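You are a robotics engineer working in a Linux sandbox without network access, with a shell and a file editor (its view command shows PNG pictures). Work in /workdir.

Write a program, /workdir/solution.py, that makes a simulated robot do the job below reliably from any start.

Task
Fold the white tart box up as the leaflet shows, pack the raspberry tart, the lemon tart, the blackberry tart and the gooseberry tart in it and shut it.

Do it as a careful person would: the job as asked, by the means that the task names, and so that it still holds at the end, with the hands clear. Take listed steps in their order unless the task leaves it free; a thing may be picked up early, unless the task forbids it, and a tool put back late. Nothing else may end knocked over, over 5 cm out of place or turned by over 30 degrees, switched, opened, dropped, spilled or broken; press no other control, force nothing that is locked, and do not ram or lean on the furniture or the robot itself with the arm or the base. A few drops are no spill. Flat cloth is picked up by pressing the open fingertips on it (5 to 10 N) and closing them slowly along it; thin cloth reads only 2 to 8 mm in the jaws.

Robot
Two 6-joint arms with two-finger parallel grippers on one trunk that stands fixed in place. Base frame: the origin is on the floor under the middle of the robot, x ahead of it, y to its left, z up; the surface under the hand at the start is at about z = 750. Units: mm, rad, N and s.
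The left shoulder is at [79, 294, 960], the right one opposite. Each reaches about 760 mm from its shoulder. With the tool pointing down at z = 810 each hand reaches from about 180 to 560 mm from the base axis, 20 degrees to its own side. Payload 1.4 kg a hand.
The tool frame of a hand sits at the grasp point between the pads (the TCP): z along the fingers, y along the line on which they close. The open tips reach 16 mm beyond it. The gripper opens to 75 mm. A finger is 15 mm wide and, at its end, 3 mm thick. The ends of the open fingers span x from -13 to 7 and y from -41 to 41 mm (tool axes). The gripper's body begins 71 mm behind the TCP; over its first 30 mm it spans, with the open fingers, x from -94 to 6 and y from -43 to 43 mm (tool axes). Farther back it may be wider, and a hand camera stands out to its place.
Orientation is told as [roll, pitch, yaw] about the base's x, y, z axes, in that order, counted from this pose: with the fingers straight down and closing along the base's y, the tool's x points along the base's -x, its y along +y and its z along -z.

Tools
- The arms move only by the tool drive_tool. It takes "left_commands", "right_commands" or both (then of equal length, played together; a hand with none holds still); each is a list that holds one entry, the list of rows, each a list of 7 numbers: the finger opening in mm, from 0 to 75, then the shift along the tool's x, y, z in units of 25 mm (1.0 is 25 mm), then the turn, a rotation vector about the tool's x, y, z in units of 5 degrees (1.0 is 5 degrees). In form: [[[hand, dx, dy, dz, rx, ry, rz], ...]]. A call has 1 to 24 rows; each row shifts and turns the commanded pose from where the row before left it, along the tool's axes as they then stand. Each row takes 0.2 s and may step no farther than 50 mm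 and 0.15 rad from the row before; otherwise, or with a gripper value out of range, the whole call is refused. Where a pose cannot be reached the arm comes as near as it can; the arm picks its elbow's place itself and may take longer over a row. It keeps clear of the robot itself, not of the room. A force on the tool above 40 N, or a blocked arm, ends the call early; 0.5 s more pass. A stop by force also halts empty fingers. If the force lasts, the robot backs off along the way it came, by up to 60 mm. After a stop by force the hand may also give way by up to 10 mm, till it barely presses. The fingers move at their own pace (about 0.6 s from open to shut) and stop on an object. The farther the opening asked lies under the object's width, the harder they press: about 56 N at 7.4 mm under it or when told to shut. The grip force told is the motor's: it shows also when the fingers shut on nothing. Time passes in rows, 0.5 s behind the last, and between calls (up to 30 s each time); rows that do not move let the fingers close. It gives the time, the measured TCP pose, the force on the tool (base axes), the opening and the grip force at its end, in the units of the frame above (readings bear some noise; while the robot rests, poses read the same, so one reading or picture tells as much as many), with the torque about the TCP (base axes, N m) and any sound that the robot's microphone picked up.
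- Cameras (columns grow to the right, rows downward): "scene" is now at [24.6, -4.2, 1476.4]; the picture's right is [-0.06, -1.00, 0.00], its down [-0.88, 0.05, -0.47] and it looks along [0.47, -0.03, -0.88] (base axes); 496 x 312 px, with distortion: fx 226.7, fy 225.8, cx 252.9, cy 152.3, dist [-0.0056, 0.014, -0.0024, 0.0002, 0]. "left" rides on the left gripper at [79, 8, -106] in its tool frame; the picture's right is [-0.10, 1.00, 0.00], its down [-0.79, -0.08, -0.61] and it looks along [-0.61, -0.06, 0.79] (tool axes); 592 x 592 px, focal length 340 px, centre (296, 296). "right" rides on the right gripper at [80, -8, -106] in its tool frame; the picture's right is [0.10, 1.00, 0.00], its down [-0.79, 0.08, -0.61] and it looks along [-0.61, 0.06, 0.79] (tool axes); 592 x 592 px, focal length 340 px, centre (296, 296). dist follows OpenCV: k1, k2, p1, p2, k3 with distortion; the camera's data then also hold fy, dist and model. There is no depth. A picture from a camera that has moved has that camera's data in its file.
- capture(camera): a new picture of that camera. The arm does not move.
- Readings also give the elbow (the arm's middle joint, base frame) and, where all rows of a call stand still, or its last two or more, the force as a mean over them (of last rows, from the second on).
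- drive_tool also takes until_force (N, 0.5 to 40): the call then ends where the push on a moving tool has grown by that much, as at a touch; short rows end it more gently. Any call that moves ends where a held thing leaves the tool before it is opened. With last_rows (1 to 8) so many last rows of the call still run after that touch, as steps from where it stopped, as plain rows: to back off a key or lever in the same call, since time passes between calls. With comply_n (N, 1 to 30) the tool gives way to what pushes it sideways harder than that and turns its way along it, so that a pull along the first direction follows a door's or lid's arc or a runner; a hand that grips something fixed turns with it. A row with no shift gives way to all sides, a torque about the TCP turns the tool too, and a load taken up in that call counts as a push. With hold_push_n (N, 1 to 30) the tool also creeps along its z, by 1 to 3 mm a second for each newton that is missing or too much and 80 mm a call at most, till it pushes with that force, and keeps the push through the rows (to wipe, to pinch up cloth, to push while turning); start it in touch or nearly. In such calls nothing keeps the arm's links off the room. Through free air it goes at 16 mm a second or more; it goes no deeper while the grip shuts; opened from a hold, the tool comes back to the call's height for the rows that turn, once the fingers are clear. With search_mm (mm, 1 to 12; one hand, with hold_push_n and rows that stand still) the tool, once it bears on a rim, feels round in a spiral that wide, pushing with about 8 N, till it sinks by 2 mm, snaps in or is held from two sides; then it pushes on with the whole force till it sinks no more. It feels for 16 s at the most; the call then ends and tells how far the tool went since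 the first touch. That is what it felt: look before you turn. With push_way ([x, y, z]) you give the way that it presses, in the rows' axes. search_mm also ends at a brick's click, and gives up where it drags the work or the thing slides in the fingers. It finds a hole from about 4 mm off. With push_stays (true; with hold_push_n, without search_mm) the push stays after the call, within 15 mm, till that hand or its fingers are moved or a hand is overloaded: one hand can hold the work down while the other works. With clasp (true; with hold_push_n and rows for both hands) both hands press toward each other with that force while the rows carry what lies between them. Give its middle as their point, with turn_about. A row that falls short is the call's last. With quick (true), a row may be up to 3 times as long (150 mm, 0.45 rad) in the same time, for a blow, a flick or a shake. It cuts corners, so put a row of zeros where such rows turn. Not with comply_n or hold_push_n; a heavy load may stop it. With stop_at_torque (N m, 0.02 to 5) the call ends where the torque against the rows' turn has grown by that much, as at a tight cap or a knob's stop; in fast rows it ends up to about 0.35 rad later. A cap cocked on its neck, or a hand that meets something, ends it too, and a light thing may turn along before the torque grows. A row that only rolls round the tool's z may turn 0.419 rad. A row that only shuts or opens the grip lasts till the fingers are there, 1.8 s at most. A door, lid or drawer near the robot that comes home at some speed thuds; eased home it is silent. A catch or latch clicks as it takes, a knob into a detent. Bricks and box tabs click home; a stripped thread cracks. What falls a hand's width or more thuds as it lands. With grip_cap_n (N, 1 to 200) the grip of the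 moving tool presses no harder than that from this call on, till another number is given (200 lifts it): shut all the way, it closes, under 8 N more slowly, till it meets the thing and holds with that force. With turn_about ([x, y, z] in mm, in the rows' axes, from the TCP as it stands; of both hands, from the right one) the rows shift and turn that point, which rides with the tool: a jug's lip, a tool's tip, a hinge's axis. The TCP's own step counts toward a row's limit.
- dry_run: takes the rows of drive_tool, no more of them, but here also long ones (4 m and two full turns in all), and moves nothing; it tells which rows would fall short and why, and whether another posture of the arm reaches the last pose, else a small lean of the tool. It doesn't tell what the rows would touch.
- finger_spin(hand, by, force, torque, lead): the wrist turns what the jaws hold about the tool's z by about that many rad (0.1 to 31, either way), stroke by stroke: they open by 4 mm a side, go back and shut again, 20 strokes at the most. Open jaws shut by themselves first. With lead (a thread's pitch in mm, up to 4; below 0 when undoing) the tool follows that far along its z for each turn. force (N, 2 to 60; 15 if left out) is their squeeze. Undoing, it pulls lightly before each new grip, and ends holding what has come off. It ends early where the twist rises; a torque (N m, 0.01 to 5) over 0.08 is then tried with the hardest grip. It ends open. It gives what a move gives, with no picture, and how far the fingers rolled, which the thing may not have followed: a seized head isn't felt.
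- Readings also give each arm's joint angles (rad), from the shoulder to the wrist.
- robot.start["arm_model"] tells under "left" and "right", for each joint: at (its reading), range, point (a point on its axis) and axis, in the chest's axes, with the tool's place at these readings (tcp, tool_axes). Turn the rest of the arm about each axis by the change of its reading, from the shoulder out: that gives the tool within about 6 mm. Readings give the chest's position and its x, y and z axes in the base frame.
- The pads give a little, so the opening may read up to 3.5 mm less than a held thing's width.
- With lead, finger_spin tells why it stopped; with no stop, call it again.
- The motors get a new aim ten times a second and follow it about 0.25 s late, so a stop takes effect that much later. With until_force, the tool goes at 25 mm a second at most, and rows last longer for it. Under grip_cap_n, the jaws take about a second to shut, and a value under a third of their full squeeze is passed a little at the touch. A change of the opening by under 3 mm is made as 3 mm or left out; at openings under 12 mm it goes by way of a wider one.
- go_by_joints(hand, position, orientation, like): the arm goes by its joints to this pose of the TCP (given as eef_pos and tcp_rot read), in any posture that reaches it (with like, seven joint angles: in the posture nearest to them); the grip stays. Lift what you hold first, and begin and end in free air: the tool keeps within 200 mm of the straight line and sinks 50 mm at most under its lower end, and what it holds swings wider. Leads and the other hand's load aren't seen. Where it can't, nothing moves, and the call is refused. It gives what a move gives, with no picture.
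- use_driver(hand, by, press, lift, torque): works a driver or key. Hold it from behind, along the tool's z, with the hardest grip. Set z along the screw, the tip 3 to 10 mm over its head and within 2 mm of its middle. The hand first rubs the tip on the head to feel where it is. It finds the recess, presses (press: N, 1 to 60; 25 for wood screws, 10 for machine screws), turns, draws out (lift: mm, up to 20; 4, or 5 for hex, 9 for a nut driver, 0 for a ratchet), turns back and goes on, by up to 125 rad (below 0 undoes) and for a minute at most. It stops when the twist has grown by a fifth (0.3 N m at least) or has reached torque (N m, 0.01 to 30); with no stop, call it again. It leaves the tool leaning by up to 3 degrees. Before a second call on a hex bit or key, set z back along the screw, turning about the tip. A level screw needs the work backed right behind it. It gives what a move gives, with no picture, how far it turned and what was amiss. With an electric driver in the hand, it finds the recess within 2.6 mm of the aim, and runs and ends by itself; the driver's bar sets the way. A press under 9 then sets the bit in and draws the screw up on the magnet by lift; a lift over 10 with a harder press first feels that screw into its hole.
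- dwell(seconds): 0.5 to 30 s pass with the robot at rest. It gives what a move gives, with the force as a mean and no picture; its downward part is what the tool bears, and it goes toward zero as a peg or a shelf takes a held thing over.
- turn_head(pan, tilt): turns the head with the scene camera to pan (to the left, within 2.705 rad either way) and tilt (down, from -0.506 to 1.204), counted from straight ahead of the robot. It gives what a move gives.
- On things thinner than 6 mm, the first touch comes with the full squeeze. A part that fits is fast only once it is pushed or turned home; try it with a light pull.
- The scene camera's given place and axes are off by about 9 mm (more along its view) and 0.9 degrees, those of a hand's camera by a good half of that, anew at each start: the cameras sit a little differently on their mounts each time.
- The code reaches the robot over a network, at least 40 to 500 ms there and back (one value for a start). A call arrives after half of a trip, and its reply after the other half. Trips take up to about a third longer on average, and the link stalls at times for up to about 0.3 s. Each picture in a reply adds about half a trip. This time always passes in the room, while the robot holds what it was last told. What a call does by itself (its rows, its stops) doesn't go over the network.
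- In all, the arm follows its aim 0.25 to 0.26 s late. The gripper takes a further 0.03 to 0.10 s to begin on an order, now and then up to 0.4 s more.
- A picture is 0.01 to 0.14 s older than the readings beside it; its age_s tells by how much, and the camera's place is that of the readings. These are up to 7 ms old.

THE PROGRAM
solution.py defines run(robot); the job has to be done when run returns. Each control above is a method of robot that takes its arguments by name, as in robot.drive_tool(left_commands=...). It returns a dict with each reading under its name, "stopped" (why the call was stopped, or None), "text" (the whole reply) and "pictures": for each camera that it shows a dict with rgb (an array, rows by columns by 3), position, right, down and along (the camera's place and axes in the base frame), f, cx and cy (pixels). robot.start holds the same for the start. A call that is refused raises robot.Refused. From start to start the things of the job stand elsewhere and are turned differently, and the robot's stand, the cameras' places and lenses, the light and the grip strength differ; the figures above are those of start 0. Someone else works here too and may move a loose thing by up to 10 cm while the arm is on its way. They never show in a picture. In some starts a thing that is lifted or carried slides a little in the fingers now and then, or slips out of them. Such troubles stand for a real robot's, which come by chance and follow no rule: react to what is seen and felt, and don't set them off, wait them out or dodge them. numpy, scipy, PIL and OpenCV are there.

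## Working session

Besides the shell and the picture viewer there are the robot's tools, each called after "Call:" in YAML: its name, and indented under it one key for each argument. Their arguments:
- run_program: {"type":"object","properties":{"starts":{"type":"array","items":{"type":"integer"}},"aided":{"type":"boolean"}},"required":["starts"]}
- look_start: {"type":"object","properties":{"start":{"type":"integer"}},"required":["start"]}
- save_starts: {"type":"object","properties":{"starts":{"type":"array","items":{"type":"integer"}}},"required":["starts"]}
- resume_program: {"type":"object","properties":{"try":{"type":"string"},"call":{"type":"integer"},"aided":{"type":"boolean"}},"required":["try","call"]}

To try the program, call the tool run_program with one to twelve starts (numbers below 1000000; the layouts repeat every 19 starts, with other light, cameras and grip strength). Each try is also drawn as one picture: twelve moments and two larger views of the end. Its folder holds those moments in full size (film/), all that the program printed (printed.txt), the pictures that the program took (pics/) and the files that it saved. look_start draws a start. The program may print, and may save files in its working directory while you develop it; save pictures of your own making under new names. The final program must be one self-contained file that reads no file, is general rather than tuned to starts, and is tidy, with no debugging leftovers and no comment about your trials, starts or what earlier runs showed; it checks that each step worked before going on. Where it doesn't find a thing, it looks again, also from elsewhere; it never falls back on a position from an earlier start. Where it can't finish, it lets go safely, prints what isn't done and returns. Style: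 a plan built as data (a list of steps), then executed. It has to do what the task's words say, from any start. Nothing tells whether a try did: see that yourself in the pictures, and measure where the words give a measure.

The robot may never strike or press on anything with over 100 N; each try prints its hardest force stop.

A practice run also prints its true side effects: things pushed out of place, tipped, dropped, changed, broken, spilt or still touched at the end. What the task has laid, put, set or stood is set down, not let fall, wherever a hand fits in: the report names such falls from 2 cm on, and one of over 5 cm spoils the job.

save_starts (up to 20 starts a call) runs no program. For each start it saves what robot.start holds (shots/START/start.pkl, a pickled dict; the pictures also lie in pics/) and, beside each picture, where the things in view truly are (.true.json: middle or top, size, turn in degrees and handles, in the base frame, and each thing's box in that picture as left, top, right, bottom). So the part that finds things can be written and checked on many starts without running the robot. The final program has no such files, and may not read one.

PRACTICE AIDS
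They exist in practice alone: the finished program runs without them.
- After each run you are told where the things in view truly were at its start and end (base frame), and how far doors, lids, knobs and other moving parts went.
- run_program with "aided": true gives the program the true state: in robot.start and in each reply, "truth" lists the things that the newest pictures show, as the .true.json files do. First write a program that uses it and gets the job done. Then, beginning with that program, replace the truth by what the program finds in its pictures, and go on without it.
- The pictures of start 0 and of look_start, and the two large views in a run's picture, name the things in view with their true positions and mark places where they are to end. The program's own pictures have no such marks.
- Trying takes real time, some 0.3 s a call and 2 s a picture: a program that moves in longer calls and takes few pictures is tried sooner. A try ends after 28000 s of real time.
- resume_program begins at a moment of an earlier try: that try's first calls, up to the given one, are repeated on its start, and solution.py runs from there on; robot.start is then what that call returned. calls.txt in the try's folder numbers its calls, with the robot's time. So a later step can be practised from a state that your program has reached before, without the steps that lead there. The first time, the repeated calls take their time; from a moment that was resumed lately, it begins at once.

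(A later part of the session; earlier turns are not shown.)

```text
truly, at the start (base frame, mm): white tart box middle [378.0, -173.0, 751.0], turned -153.0 degrees; raspberry tart middle [341.0, 102.0, 763.0], turned 66.0 degrees; white tart box inside top [379.0, -175.0, 753.0], turned -153.0 degrees; lemon tart middle [376.0, 181.0, 763.0], turned 66.0 degrees; blackberry tart middle [262.0, 137.0, 763.0], turned 66.0 degrees; gooseberry tart middle [297.0, 216.0, 763.0], turned 66.0 degrees; white tart box front wall middle [325.0, -69.0, 751.0], turned to -0.0 degrees (shut 90.0, open 0.0); small baking sheet middle [319.0, 159.0, 755.0], turned 66.0 degrees; white tart box wall top middle [313.0, -45.0, 751.0], turned to -0.0 degrees (shut 90.0, open 0.0); white tart box inner wall middle [300.0, -20.0, 751.0], turned to 0.0 degrees (shut 90.0, open 0.0); white tart box right front ear middle [226.0, -119.0, 751.0], turned to -0.0 degrees (shut 90.0, open 0.0); white tart box right side middle [279.0, -223.0, 751.0], turned to 0.0 degrees (shut 90.0, open 0.0); white tart box left front ear middle [424.0, -18.0, 751.0], turned to -0.0 degrees (shut 90.0, open 0.0); white tart box left side middle [477.0, -123.0, 751.0], turned to 0.0 degrees (shut 90.0, open 0.0); white tart box back wall middle [431.0, -277.0, 751.0], turned to -0.0 degrees (shut 90.0, open 0.0); white tart box right back ear middle [332.0, -327.0, 751.0], turned to 0.0 degrees (shut 90.0, open 0.0)
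truly, at the end (base frame, mm): white tart box middle [409.0, -96.0, 751.0], turned 176.0 degrees; raspberry tart middle [440.0, -138.0, 762.0], turned 67.0 degrees; white tart box inside top [409.0, -98.0, 753.0], turned 176.0 degrees; lemon tart middle [378.0, -142.0, 762.0], turned 97.0 degrees; blackberry tart middle [444.0, -66.0, 762.0], turned 97.0 degrees; gooseberry tart middle [377.0, -63.0, 762.0], turned -25.0 degrees; white tart box right back ear middle [343.0, -180.0, 776.0], turned to 89.4 degrees (shut 90.0, open 0.0); white tart box back wall middle [402.0, -189.0, 776.0], turned to 87.6 degrees (shut 90.0, open 0.0); small baking sheet middle [319.0, 159.0, 755.0], turned 66.0 degrees; white tart box left back ear middle [461.0, -189.0, 775.0], turned to 89.5 degrees (shut 90.0, open 0.0); white tart box right lid wing middle [330.0, -95.0, 778.0], turned to 98.4 degrees (shut 90.0, open 0.0); white tart box right side middle [323.0, -90.0, 776.0], turned to 89.6 degrees (shut 90.0, open 0.0); white tart box lid middle [409.0, -103.0, 797.0], turned to 94.6 degrees (shut 90.0, open 0.0); white tart box left lid wing middle [488.0, -107.0, 778.0], turned to 97.6 degrees (shut 90.0, open 0.0); white tart box left side middle [495.0, -103.0, 776.0], turned to 91.5 degrees (shut 90.0, open 0.0); white tart box right front ear middle [359.0, -4.0, 776.0], turned to 89.6 degrees (shut 90.0, open 0.0)
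truly, parts that move: white tart box front wall turns from 90 (shut) to 0 (open) degrees: -0 at the start, -1.4 to 90.5 on the way, 89.5 at the end; white tart box wall top turns from 90 (shut) to 0 (open) degrees: -0 at the start, -0.2 to 110.3 on the way, 80.9 at the end; white tart box inner wall turns from 90 (shut) to 0 (open) degrees: 0 at the start, 0 to 110.2 on the way, 98.2 at the end; white tart box right front ear turns from 90 (shut) to 0 (open) degrees: -0 at the start, -28.5 to 139.1 on the way, 89.6 at the end; white tart box right side turns from 90 (shut) to 0 (open) degrees: 0 at the start, 0 to 148.4 on the way, 89.6 at the end; white tart box left front ear turns from 90 (shut) to 0 (open) degrees: -0 at the start, -37.8 to 136.9 on the way, 89.6 at the end; white tart box left side turns from 90 (shut) to 0 (open) degrees: 0 at the start, 0 to 150.5 on the way, 91.5 at the end; white tart box back wall turns from 90 (shut) to 0 (open) degrees: -0 at the start, -2.1 to 90.9 on the way, 87.6 at the end
The box is folded, packed and shut.

start 2027: the program ran to its end; ended at 1869 s after 675 calls; force stops 0; side effects: none; picture: runs/134_start2027/film.png
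truly, at the start (base frame, mm): white tart box middle [407.0, -90.0, 751.0], turned -174.0 degrees; raspberry tart middle [389.0, 283.0, 763.0], turned -57.0 degrees; white tart box inside top [407.0, -92.0, 753.0], turned -174.0 degrees; lemon tart middle [436.0, 210.0, 763.0], turned -57.0 degrees; blackberry tart middle [462.0, 329.0, 763.0], turned -57.0 degrees; gooseberry tart middle [508.0, 256.0, 763.0], turned -57.0 degrees; white tart box right side middle [296.0, -101.0, 751.0], turned to 0.0 degrees (shut 90.0, open 0.0); white tart box right front ear middle [285.0, 16.0, 751.0], turned to -0.0 degrees (shut 90.0, open 0.0); white tart box front wall middle [396.0, 26.0, 751.0], turned to -0.0 degrees (shut 90.0, open 0.0); white tart box wall top middle [393.0, 53.0, 751.0], turned to -0.0 degrees (shut 90.0, open 0.0); white tart box right back ear middle [308.0, -216.0, 751.0], turned to 0.0 degrees (shut 90.0, open 0.0); white tart box inner wall middle [390.0, 81.0, 751.0], turned to 0.0 degrees (shut 90.0, open 0.0); white tart box back wall middle [418.0, -206.0, 751.0], turned to -0.0 degrees (shut 90.0, open 0.0); white tart box left side middle [518.0, -79.0, 751.0], turned to 0.0 degrees (shut 90.0, open 0.0); white tart box left front ear middle [506.0, 38.0, 751.0], turned to -0.0 degrees (shut 90.0, open 0.0); white tart box right lid wing middle [329.0, -329.0, 751.0], turned to 0.0 degrees (shut 90.0, open 0.0)
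truly, at the end (base frame, mm): white tart box middle [352.0, -109.0, 751.0], turned 174.0 degrees; raspberry tart middle [380.0, -147.0, 762.0], turned -92.0 degrees; white tart box inside top [352.0, -111.0, 753.0], turned 174.0 degrees; lemon tart middle [315.0, -141.0, 762.0], turned -48.0 degrees; blackberry tart middle [384.0, -87.0, 762.0], turned -62.0 degrees; gooseberry tart middle [327.0, -77.0, 762.0], turned -78.0 degrees; white tart box right back ear middle [285.0, -191.0, 775.0], turned to 89.5 degrees (shut 90.0, open 0.0); white tart box back wall middle [342.0, -201.0, 776.0], turned to 87.6 degrees (shut 90.0, open 0.0); white tart box left back ear middle [401.0, -203.0, 775.0], turned to 89.5 degrees (shut 90.0, open 0.0); small baking sheet middle [449.0, 270.0, 755.0], turned -57.0 degrees; white tart box lid middle [351.0, -116.0, 797.0], turned to 94.6 degrees (shut 90.0, open 0.0); white tart box right lid wing middle [272.0, -105.0, 778.0], turned to 96.4 degrees (shut 90.0, open 0.0); white tart box right side middle [266.0, -100.0, 776.0], turned to 91.4 degrees (shut 90.0, open 0.0); white tart box left lid wing middle [430.0, -122.0, 778.0], turned to 97.9 degrees (shut 90.0, open 0.0); white tart box left side middle [437.0, -118.0, 776.0], turned to 91.3 degrees (shut 90.0, open 0.0); white tart box wall top middle [361.0, -21.0, 801.0], turned to 80.4 degrees (shut 90.0, open 0.0)
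truly, parts that move: white tart box right side turns from 90 (shut) to 0 (open) degrees: 0 at the start, 0 to 147.1 on the way, 91.4 at the end; white tart box right front ear turns from 90 (shut) to 0 (open) degrees: -0 at the start, -26.1 to 139.5 on the way, 89.6 at the end; white tart box front wall turns from 90 (shut) to 0 (open) degrees: -0 at the start, -2.1 to 90.5 on the way, 89.5 at the end; white tart box wall top turns from 90 (shut) to 0 (open) degrees: -0 at the start, -0.4 to 103.8 on the way, 80.4 at the end; white tart box right back ear turns from 90 (shut) to 0 (open) degrees: 0 at the start, -26.6 to 148.7 on the way, 89.5 at the end; white tart box inner wall turns from 90 (shut) to 0 (open) degrees: 0 at the start, 0 to 110.4 on the way, 98.7 at the end; white tart box back wall turns from 90 (shut) to 0 (open) degrees: -0 at the start, -2 to 90.7 on the way, 87.6 at the end; white tart box left side turns from 90 (shut) to 0 (open) degrees: 0 at the start, 0 to 151.7 on the way, 91.3 at the end
stand the other side up: the box is not where it should be
set the box ready: the box is not where it should be
The box is folded, packed and shut.

start 2033: the program ran to its end; ended at 1593 s after 588 calls; force stops 0; side effects: none; picture: runs/134_start2033/film.png
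truly, at the start (base frame, mm): white tart box middle [444.0, -156.0, 751.0], turned 166.0 degrees; raspberry tart middle [341.0, 183.0, 763.0], turned -32.0 degrees; white tart box inside top [444.0, -158.0, 753.0], turned 166.0 degrees; lemon tart middle [415.0, 138.0, 763.0], turned -32.0 degrees; blackberry tart middle [386.0, 256.0, 763.0], turned -32.0 degrees; gooseberry tart middle [460.0, 211.0, 763.0], turned -32.0 degrees; white tart box right side middle [336.0, -129.0, 751.0], turned to 0.0 degrees (shut 90.0, open 0.0); white tart box right front ear middle [365.0, -16.0, 751.0], turned to -0.0 degrees (shut 90.0, open 0.0); small baking sheet middle [401.0, 197.0, 755.0], turned -32.0 degrees; white tart box right back ear middle [309.0, -242.0, 751.0], turned to 0.0 degrees (shut 90.0, open 0.0); white tart box front wall middle [472.0, -44.0, 751.0], turned to -0.0 degrees (shut 90.0, open 0.0); white tart box wall top middle [479.0, -17.0, 751.0], turned to -0.0 degrees (shut 90.0, open 0.0); white tart box inner wall middle [486.0, 10.0, 751.0], turned to 0.0 degrees (shut 90.0, open 0.0); white tart box back wall middle [416.0, -269.0, 751.0], turned to -0.0 degrees (shut 90.0, open 0.0); white tart box right lid wing middle [290.0, -356.0, 751.0], turned to 0.0 degrees (shut 90.0, open 0.0); white tart box left side middle [552.0, -183.0, 751.0], turned to 0.0 degrees (shut 90.0, open 0.0)
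truly, at the end (base frame, mm): white tart box middle [391.0, -78.0, 751.0], turned 174.0 degrees; raspberry tart middle [419.0, -125.0, 762.0], turned -32.0 degrees; white tart box inside top [391.0, -80.0, 753.0], turned 174.0 degrees; lemon tart middle [353.0, -113.0, 762.0], turned -107.0 degrees; blackberry tart middle [425.0, -54.0, 762.0], turned -123.0 degrees; gooseberry tart middle [365.0, -46.0, 762.0], turned -17.0 degrees; white tart box right back ear middle [323.0, -160.0, 775.0], turned to 89.5 degrees (shut 90.0, open 0.0); white tart box back wall middle [381.0, -170.0, 776.0], turned to 87.6 degrees (shut 90.0, open 0.0); small baking sheet middle [401.0, 197.0, 755.0], turned -32.0 degrees; white tart box left back ear middle [439.0, -173.0, 775.0], turned to 89.5 degrees (shut 90.0, open 0.0); white tart box right lid wing middle [311.0, -74.0, 778.0], turned to 96.4 degrees (shut 90.0, open 0.0); white tart box lid middle [390.0, -85.0, 797.0], turned to 94.5 degrees (shut 90.0, open 0.0); white tart box right side middle [305.0, -69.0, 776.0], turned to 91.2 degrees (shut 90.0, open 0.0); white tart box left lid wing middle [469.0, -91.0, 778.0], turned to 98.6 degrees (shut 90.0, open 0.0); white tart box left side middle [476.0, -88.0, 776.0], turned to 91.1 degrees (shut 90.0, open 0.0); white tart box wall top middle [401.0, 10.0, 801.0], turned to 81.1 degrees (shut 90.0, open 0.0)
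truly, parts that move: white tart box right side turns from 90 (shut) to 0 (open) degrees: 0 at the start, 0 to 148.5 on the way, 91.2 at the end; white tart box right front ear turns from 90 (shut) to 0 (open) degrees: -0 at the start, -29.2 to 140.2 on the way, 89.6 at the end; white tart box right back ear turns from 90 (shut) to 0 (open) degrees: 0 at the start, -29.8 to 148.7 on the way, 89.5 at the end; white tart box front wall turns from 90 (shut) to 0 (open) degrees: -0 at the start, -3.4 to 90.6 on the way, 89.5 at the end; white tart box wall top turns from 90 (shut) to 0 (open) degrees: -0 at the start, -0.1 to 113.2 on the way, 81.1 at the end; white tart box inner wall turns from 90 (shut) to 0 (open) degrees: 0 at the start, 0 to 108.9 on the way, 98 at the end; white tart box back wall turns from 90 (shut) to 0 (open) degrees: -0 at the start, -2.2 to 90.7 on the way, 87.6 at the end; white tart box right lid wing turns from 90 (shut) to 0 (open) degrees: 0 at the start, 0 to 161.4 on the way, 96.4 at the end
raise the back wall: the box is not where it should be
pack the blackberry tart: stopped in row 6 (left hand): the held thing left the tool; the commanded pose is now the measured one
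The box is folded, packed and shut.

start 2043: the program ran to its end; ended at 1750 s after 591 calls; force stops 0; side effects: none; picture: runs/134_start2043/film.png
truly, at the start (base frame, mm): white tart box middle [380.0, -71.0, 751.0], turned 178.0 degrees; raspberry tart middle [383.0, 229.0, 763.0], turned -15.0 degrees; white tart box inside top [380.0, -73.0, 753.0], turned 178.0 degrees; lemon tart middle [466.0, 207.0, 763.0], turned -15.0 degrees; blackberry tart middle [405.0, 312.0, 763.0], turned -15.0 degrees; gooseberry tart middle [488.0, 290.0, 763.0], turned -15.0 degrees; white tart box right side middle [269.0, -67.0, 751.0], turned to 0.0 degrees (shut 90.0, open 0.0); white tart box right front ear middle [273.0, 50.0, 751.0], turned to -0.0 degrees (shut 90.0, open 0.0); white tart box front wall middle [384.0, 45.0, 751.0], turned to -0.0 degrees (shut 90.0, open 0.0); white tart box right back ear middle [264.0, -183.0, 751.0], turned to 0.0 degrees (shut 90.0, open 0.0); white tart box wall top middle [385.0, 73.0, 751.0], turned to -0.0 degrees (shut 90.0, open 0.0); white tart box inner wall middle [386.0, 100.0, 751.0], turned to 0.0 degrees (shut 90.0, open 0.0); white tart box back wall middle [375.0, -188.0, 751.0], turned to -0.0 degrees (shut 90.0, open 0.0); small baking sheet middle [435.0, 260.0, 755.0], turned -15.0 degrees; white tart box left side middle [491.0, -76.0, 751.0], turned to 0.0 degrees (shut 90.0, open 0.0); white tart box left front ear middle [495.0, 42.0, 751.0], turned to -0.0 degrees (shut 90.0, open 0.0)
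truly, at the end (base frame, mm): white tart box middle [349.0, -54.0, 751.0], turned -165.0 degrees; raspberry tart middle [388.0, -80.0, 762.0], turned 0.0 degrees; white tart box inside top [349.0, -55.0, 753.0], turned -165.0 degrees; lemon tart middle [326.0, -96.0, 762.0], turned -16.0 degrees; blackberry tart middle [367.0, -20.0, 762.0], turned -45.0 degrees; gooseberry tart middle [309.0, -35.0, 762.0], turned 15.0 degrees; white tart box right back ear middle [314.0, -154.0, 776.0], turned to 89.5 degrees (shut 90.0, open 0.0); small baking sheet middle [435.0, 260.0, 755.0], turned -15.0 degrees; white tart box back wall middle [372.0, -143.0, 776.0], turned to 87.6 degrees (shut 90.0, open 0.0); white tart box right lid wing middle [273.0, -78.0, 779.0], turned to 97.0 degrees (shut 90.0, open 0.0); white tart box right side middle [265.0, -75.0, 776.0], turned to 90.6 degrees (shut 90.0, open 0.0); white tart box left back ear middle [428.0, -124.0, 775.0], turned to 89.5 degrees (shut 90.0, open 0.0); white tart box lid middle [351.0, -60.0, 798.0], turned to 94.2 degrees (shut 90.0, open 0.0); white tart box wall top middle [326.0, 32.0, 801.0], turned to 79.9 degrees (shut 90.0, open 0.0); white tart box front wall middle [326.0, 35.0, 776.0], turned to 89.5 degrees (shut 90.0, open 0.0); white tart box inner wall middle [327.0, 28.0, 778.0], turned to 99.1 degrees (shut 90.0, open 0.0)
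truly, parts that move: white tart box right side turns from 90 (shut) to 0 (open) degrees: 0 at the start, 0 to 147.6 on the way, 90.6 at the end; white tart box right front ear turns from 90 (shut) to 0 (open) degrees: -0 at the start, -27.7 to 137.8 on the way, 89.6 at the end; white tart box front wall turns from 90 (shut) to 0 (open) degrees: -0 at the start, -2.9 to 90.6 on the way, 89.5 at the end; white tart box right back ear turns from 90 (shut) to 0 (open) degrees: 0 at the start, -27.8 to 148.5 on the way, 89.5 at the end; white tart box wall top turns from 90 (shut) to 0 (open) degrees: -0 at the start, -0.2 to 112.8 on the way, 79.9 at the end; white tart box inner wall turns from 90 (shut) to 0 (open) degrees: 0 at the start, 0 to 109.1 on the way, 99.1 at the end; white tart box back wall turns from 90 (shut) to 0 (open) degrees: -0 at the start, -2.1 to 90.5 on the way, 87.6 at the end; white tart box left side turns from 90 (shut) to 0 (open) degrees: 0 at the start, 0 to 150.9 on the way, 91.4 at the end
fold the flap in: the box is not where it should be
The box is folded, packed and shut.
```

```bash
cd /workdir && cat fin/7*.py 2>/dev/null | head -5; ls fin; sed -n 2129,2336p solution.py
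```

```text
# ---------------------------------------------------------------- holding and placing the box

GRIP_DEPTH = 27
ON_TABLE = np.array([(x, y, 0) for x, y in oblong(-90, 90, -120, 120)])
BASE = np.array([(x, y, 0) for x, y in oblong(-75, 75, -90, 70)])
1_chain.py
2_card.py
3_vision.py
4_room.py
5_arm.py
6_rig.py
7_holds.py
8_steps.py
9_plan.py
# ---------------------------------------------------------------- the tarts

SLOTS = {"raspberry": (34, -36), "lemon": (-34, -36), "blackberry": (34, 32), "gooseberry": (-34, 32)}
TART_LEANS = (0, 10, 20, 28, 36)
TART_GRIP, TART_JAWS = 2.5, 47  # The jaws stop at this force, and in any case at this opening.
OVER_WALL, SHUTTING_PLACE = 67, (410, -130, 0)


def at_tart(middle, yaw, lean, width):
    """The fingers on both sides of a tart's rim."""
    rotation = attitude(yaw, lean)
    return Pose(np.r_[middle[:2], RIM] + rotation @ [3, 0, 10], rotation, width)


def tart_options(rig, middle, others, width):
    """Ways to stand round a tart, clear of the card and of the other tarts; the details are the leans."""
    choices = list(product(range(0, 360, 15), TART_LEANS))
    poses = [at_tart(middle, yaw, lean, width) for yaw, lean in choices]
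    balls = np.array([pose.balls() for pose in poses])
    gaps = np.minimum(rig.shape.gap(balls + [0, 0, 5, 0]), rig.shape.gap(balls + [0, 0, 25, 0]))
    for other in others:
        beside_it = np.maximum(np.linalg.norm(balls[..., :2] - other[:2], axis=-1) - TART_RADIUS, 0)
        gaps = np.minimum(gaps, (np.hypot(beside_it, np.maximum(balls[..., 2] - RIM - 2, 0)) - balls[..., 3]).min(-1))
    return [Option(hand, max(0, 9 - gap) + lean / 10, [pose.but(shift=OVER_WALL * EZ), pose], lean)
            for (_, lean), pose, gap in zip(choices, poses, gaps) for hand in HANDS if gap > -1]


def pick_options(rig, name):
    """Ways to take a tart where it is, each with all that speaks against it."""
    tarts = {other: rig.box.local(middle) for other, middle in rig.all_tarts().items()}
    middle = tarts.pop(name)
    options = tart_options(rig, middle, tarts.values(), 74) or tart_options(rig, middle, tarts.values(), 62)
    if not options:
        raise Trouble(f"there is no room round the {name} tart")
    outward = middle - rig.box.local(rig.sheet.origin)
    outward /= np.linalg.norm(outward[:2])
    high = rig.comfort([rig.box], [option._replace(poses=option.poses[:1]) for option in options], 5)[0]
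    comfort = np.minimum(high, rig.comfort([rig.box], options, -30)[0])
    return [option._replace(cost=option.cost + AT_EASE - min(room, AT_EASE)
                            + 6 * abs(np.prod(outward @ option.poses[1].rotation @ [[0, 1], [1, 0], [0, 0]])))
            for option, room in zip(options, comfort)]


def place_options(rig, name, picks):
    """Ways to set a tart in its place, each burdened with the best way to take it with that hand and lean."""
    others = [rig.packed.get(other, np.r_[SLOTS[other], RIM]) for other in SLOTS
              if other in rig.packed or list(SLOTS).index(other) < list(SLOTS).index(name)]
    shifts = plan_grid((0, 0), 8, 2, RIM).reshape(-1, 3)
    spots = shifts + np.r_[SLOTS[name], 0]
    crowding = sum(np.maximum(0, 66 - np.linalg.norm(spots - other, axis=1)) ** 2 for other in others)
    spot = spots[(crowding + 0.4 * (shifts ** 2).sum(1)).argmin()]
    burden = {(option.hand, option.detail): option.cost for option in sorted(picks, key=lambda option: -option.cost)}
    return [option._replace(cost=option.cost + burden[option.hand, option.detail])
            for option in tart_options(rig, spot, others, 62) if burden.get((option.hand, option.detail), np.inf) < 30]


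def route(pick, place, width=TART_JAWS):
    """The way of a tart: low over the table, and just over the wall near the box."""
    poses = [pick.toward(place, share) for share in np.linspace(0, 1, 12)]
    return [pose.but(width=width, shift=EZ * np.interp(np.abs(pose.tip[:2]).max(), (140, 180), (OVER_WALL, 34)))
            for pose in poses]


def best_route(rig, name):
    picks = pick_options(rig, name)
    places = place_options(rig, name, picks)
    if not places:
        raise Trouble(f"the {name} tart is out of reach")
    options = []
    for i in np.argsort(-rig.worth([rig.box], places)[0])[:12]:
        place = places[i]
        alike = sorted((pick for pick in picks if (pick.hand, pick.detail) == (place.hand, place.detail)),
                       key=lambda pick: pick.cost)[:8]
        for pick in alike:
            way = route(pick.poses[1], place.poses[1])
            turning = np.linalg.norm(rotvec(way[0].rotation.T @ way[-1].rotation))
            gap = rig.shape.gap(np.array([pose.but(width=55).balls() for pose in way])).min()
            options.append(Option(place.hand, place.cost + pick.cost - alike[0].cost + turning + 2 * max(0, 12 - gap),
                                  way + place.poses[1:], (pick.poses[1], place.poses[1])))
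    return options[rig.worth([rig.box], options, -20)[0].argmax()]


def spot_tarts(rig, hand, near):
    """The tarts that a hand's camera sees about this point, in the box frame as that hand has it."""
    view, offset = rig.view(hand), rig.arms[hand].offset
    discs = [disc._replace(middle=disc.middle + offset)
             for disc in find_discs(view, rig.box.world(near) - offset, 130, TABLE + RIM - offset[2], 0.35)]
    return {name: rig.box.local(middle) for name, middle in name_tarts(discs, rig.haunts()).items()}


def follow_tart(rig, hand, name):
    """Looks at a tart from above; says how far it is from where it was thought to be."""
    middle = rig.box.local(rig.tarts[name])
    seen = spot_tarts(rig, hand, middle).get(name)
    if seen is None:
        raise Trouble(f"the {name} tart is not where it should be")
    rig.tarts[name] = rig.box.world(seen)
    if np.abs(seen[:2] - SLOTS[name]).max() < 16:
        rig.packed[name] = seen
    return (seen - middle) * [1, 1, 0]


def holds_tart(rig, hand):
    """Whether the jaws press on something of a tart's width. So light a grip is read more than once."""
    forces = []
    for _ in range(3):
        rig.pause(0.5)
        forces.append(rig.reply[hand + "_gripper_force"])
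    return rig.width(hand) < 55 and np.mean(forces) > 0.55


def make_ready(rig):
    """Slides the box to where the tarts can be set in and, if one place serves for both, the lid be shut."""
    find_tarts(rig, rig.survey())
    demands = [place_options(rig, name, pick_options(rig, name)) for name in FILLINGS if name not in rig.packed]
    demands = [options for options in demands if options]
    place = best_place(rig, demands + lid_demands(rig), SHUTTING_PLACE, 0.03, BASE)
    if min(rig.worth([place], options).max() for options in demands) < 5:
        place = best_place(rig, demands, SHUTTING_PLACE, 0.02, BASE)
    bring(rig, place)


def pack(rig, name):
    """Takes a tart gently by its rim and sets it in its place in the box."""
    rig.tarts[name] = rig.all_tarts()[name]
    rig.packed.pop(name, None)
    find_tarts(rig, rig.survey())
    rig.inspect({})
    hand, _, _, (pick, place) = best_route(rig, name)
    rig.park(OTHER[hand])
    rig.travel(hand, pick.but(shift=(OVER_WALL + 15) * EZ))
    for height, most in ((50, 25), (24, 12)):
        shift = follow_tart(rig, hand, name)
        if name in rig.packed:
            return
        if np.linalg.norm(shift) > most:
            raise Trouble(f"the {name} tart has moved")
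        pick = pick.but(shift=shift)
        rig.go(hand, pick.but(shift=height * EZ), speed=10, rest=1)
    rig.settle(hand, within=3)
    rig.go(hand, pick, speed=6, rest=1)
    rig.go(hand, pick.but(width=pick.width - 6), rest=1, cap=TART_GRIP)
    rig.go(hand, pick.but(width=TART_JAWS - rig.attempt // 2), rest=14)
    if not holds_tart(rig, hand):
        raise Trouble(f"the {name} tart is not in the jaws")
    carry_tart(rig, hand, name, pick, place)
    follow_tart(rig, hand, name)
    if name not in rig.packed:
        raise Trouble(f"the {name} tart is not in its place")


def carry_tart(rig, hand, name, pick, place):
    """Takes the tart in the jaws to the box; if that goes wrong while it is still held, it is put back."""
    arm, way, box = rig.arms[hand], route(pick, place, rig.goal(hand).width), rig.box
    arm.holding = True
    try:
        rig.go(hand, way[0], speed=7)
        rig.go(hand, *way, speed=16, spin=5, rest=1)
        if not (rig.glance(hand) or look_from_way(rig, hand, way) or rig.attempt):
            raise Trouble("the box is not where it should be")
        set_down(rig, hand, place)
    except Trouble:
        if arm.holding and holds_tart(rig, hand):
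            way = [pose.seen_from(rig.box, box) for pose in way]
            reached = np.argmin([np.linalg.norm(pose.tip - rig.goal(hand).tip) for pose in way])
            rig.go(hand, *way[reached::-1], speed=16, spin=5)
            set_down(rig, hand, pick.seen_from(rig.box, box))
        raise
    finally:
        rig.tarts[name] = rig.box.world(np.r_[rig.goal(hand).tip[:2], RIM])


def look_from_way(rig, hand, way):
    """Goes back along the way to where more of the box shows, seeks it and returns; says whether it was found."""
    lookouts = [(i, pose.but(shift=rise * EZ)) for i, pose in enumerate(way) for rise in (20, 55)]
    _, _, (lookout,), i = choose(rig, [Option(hand, rig.prospect(hand, pose)[0] - i / 10, [pose], i)
                                       for i, pose in lookouts])
    rig.go(hand, *way[i:][::-1], lookout, speed=14, spin=5, rest=1)
    seen = rig.glance(hand, 25, 6)
    rig.go(hand, lookout, *way[i:], speed=14, spin=5, rest=1)
    return bool(rig.glance(hand) or seen)


def set_down(rig, hand, pose):
    """Lowers the tart in the jaws to this pose, lets it go and rises."""
    held = pose.but(width=rig.goal(hand).width)
    rig.go(hand, held.but(shift=(rig.goal(hand).tip[2] - pose.tip[2]) * EZ), held.but(shift=30 * EZ), speed=8, rest=1)
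    rig.settle(hand, within=4)
    rig.go(hand, held.but(shift=8 * EZ), speed=6)
    rig.arms[hand].holding = False
    rig.go(hand, held, speed=3, rest=2)
    rig.go(hand, pose.but(width=62), rest=8)
    rig.go(hand, pose.but(width=62, shift=(OVER_WALL + 15) * EZ), speed=10, rest=1, cap=200)


def check_tarts(rig):
    """Looks into the box once more; a tart that is not seen in its place is seen to."""
    rig.inspect({})
    lookouts = [Option(hand, lean / 10, [at_tart(np.zeros(2), yaw, lean, 75).but(shift=130 * EZ)])
                for hand, yaw, lean in product(HANDS, range(0, 360, 30), TART_LEANS)]
    hand, _, (pose,), _ = choose(rig, [option for option in lookouts if rig.shape.gap(option.poses[0].balls()) > 25])
    rig.park(OTHER[hand])
    rig.travel(hand, pose)
    seen = spot_tarts(rig, hand, np.zeros(3))
    for name in FILLINGS:
        if name not in seen or np.abs(seen[name][:2] - SLOTS[name]).max() > 20:
            pack(rig, name)
```

```bash
cd /workdir; cat b.py
```

```text
"""b.py [final] [upto=N] [RUN STEP]: builds solution.py from fin/ (+ dev hooks, + checkpoint)"""
import sys,glob,base64
A=sys.argv[1:]; s='\n\n'.join(open(f).read() for f in sorted(glob.glob('fin/[0-9]*.py')))
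if 'final' not in A:
    s+='\n\n'+open('devf.py').read()
    for a in [a for a in A if '=' in a]: s+="\n"+a.upper()+"\n"; A.remove(a)
    if A:
        f=sorted(glob.glob('runs/'+A[0].replace('/','_start')+('' if '/' in A[0] else '*')+f'/ck_{int(A[1]):02d}_*.pkl'))[-1]; print(f)
        s+=f"\nRESUME={base64.b64encode(open(f,'rb').read())!r}\n"
open('solution.py','w').write(s); compile(s,'s','exec')
```

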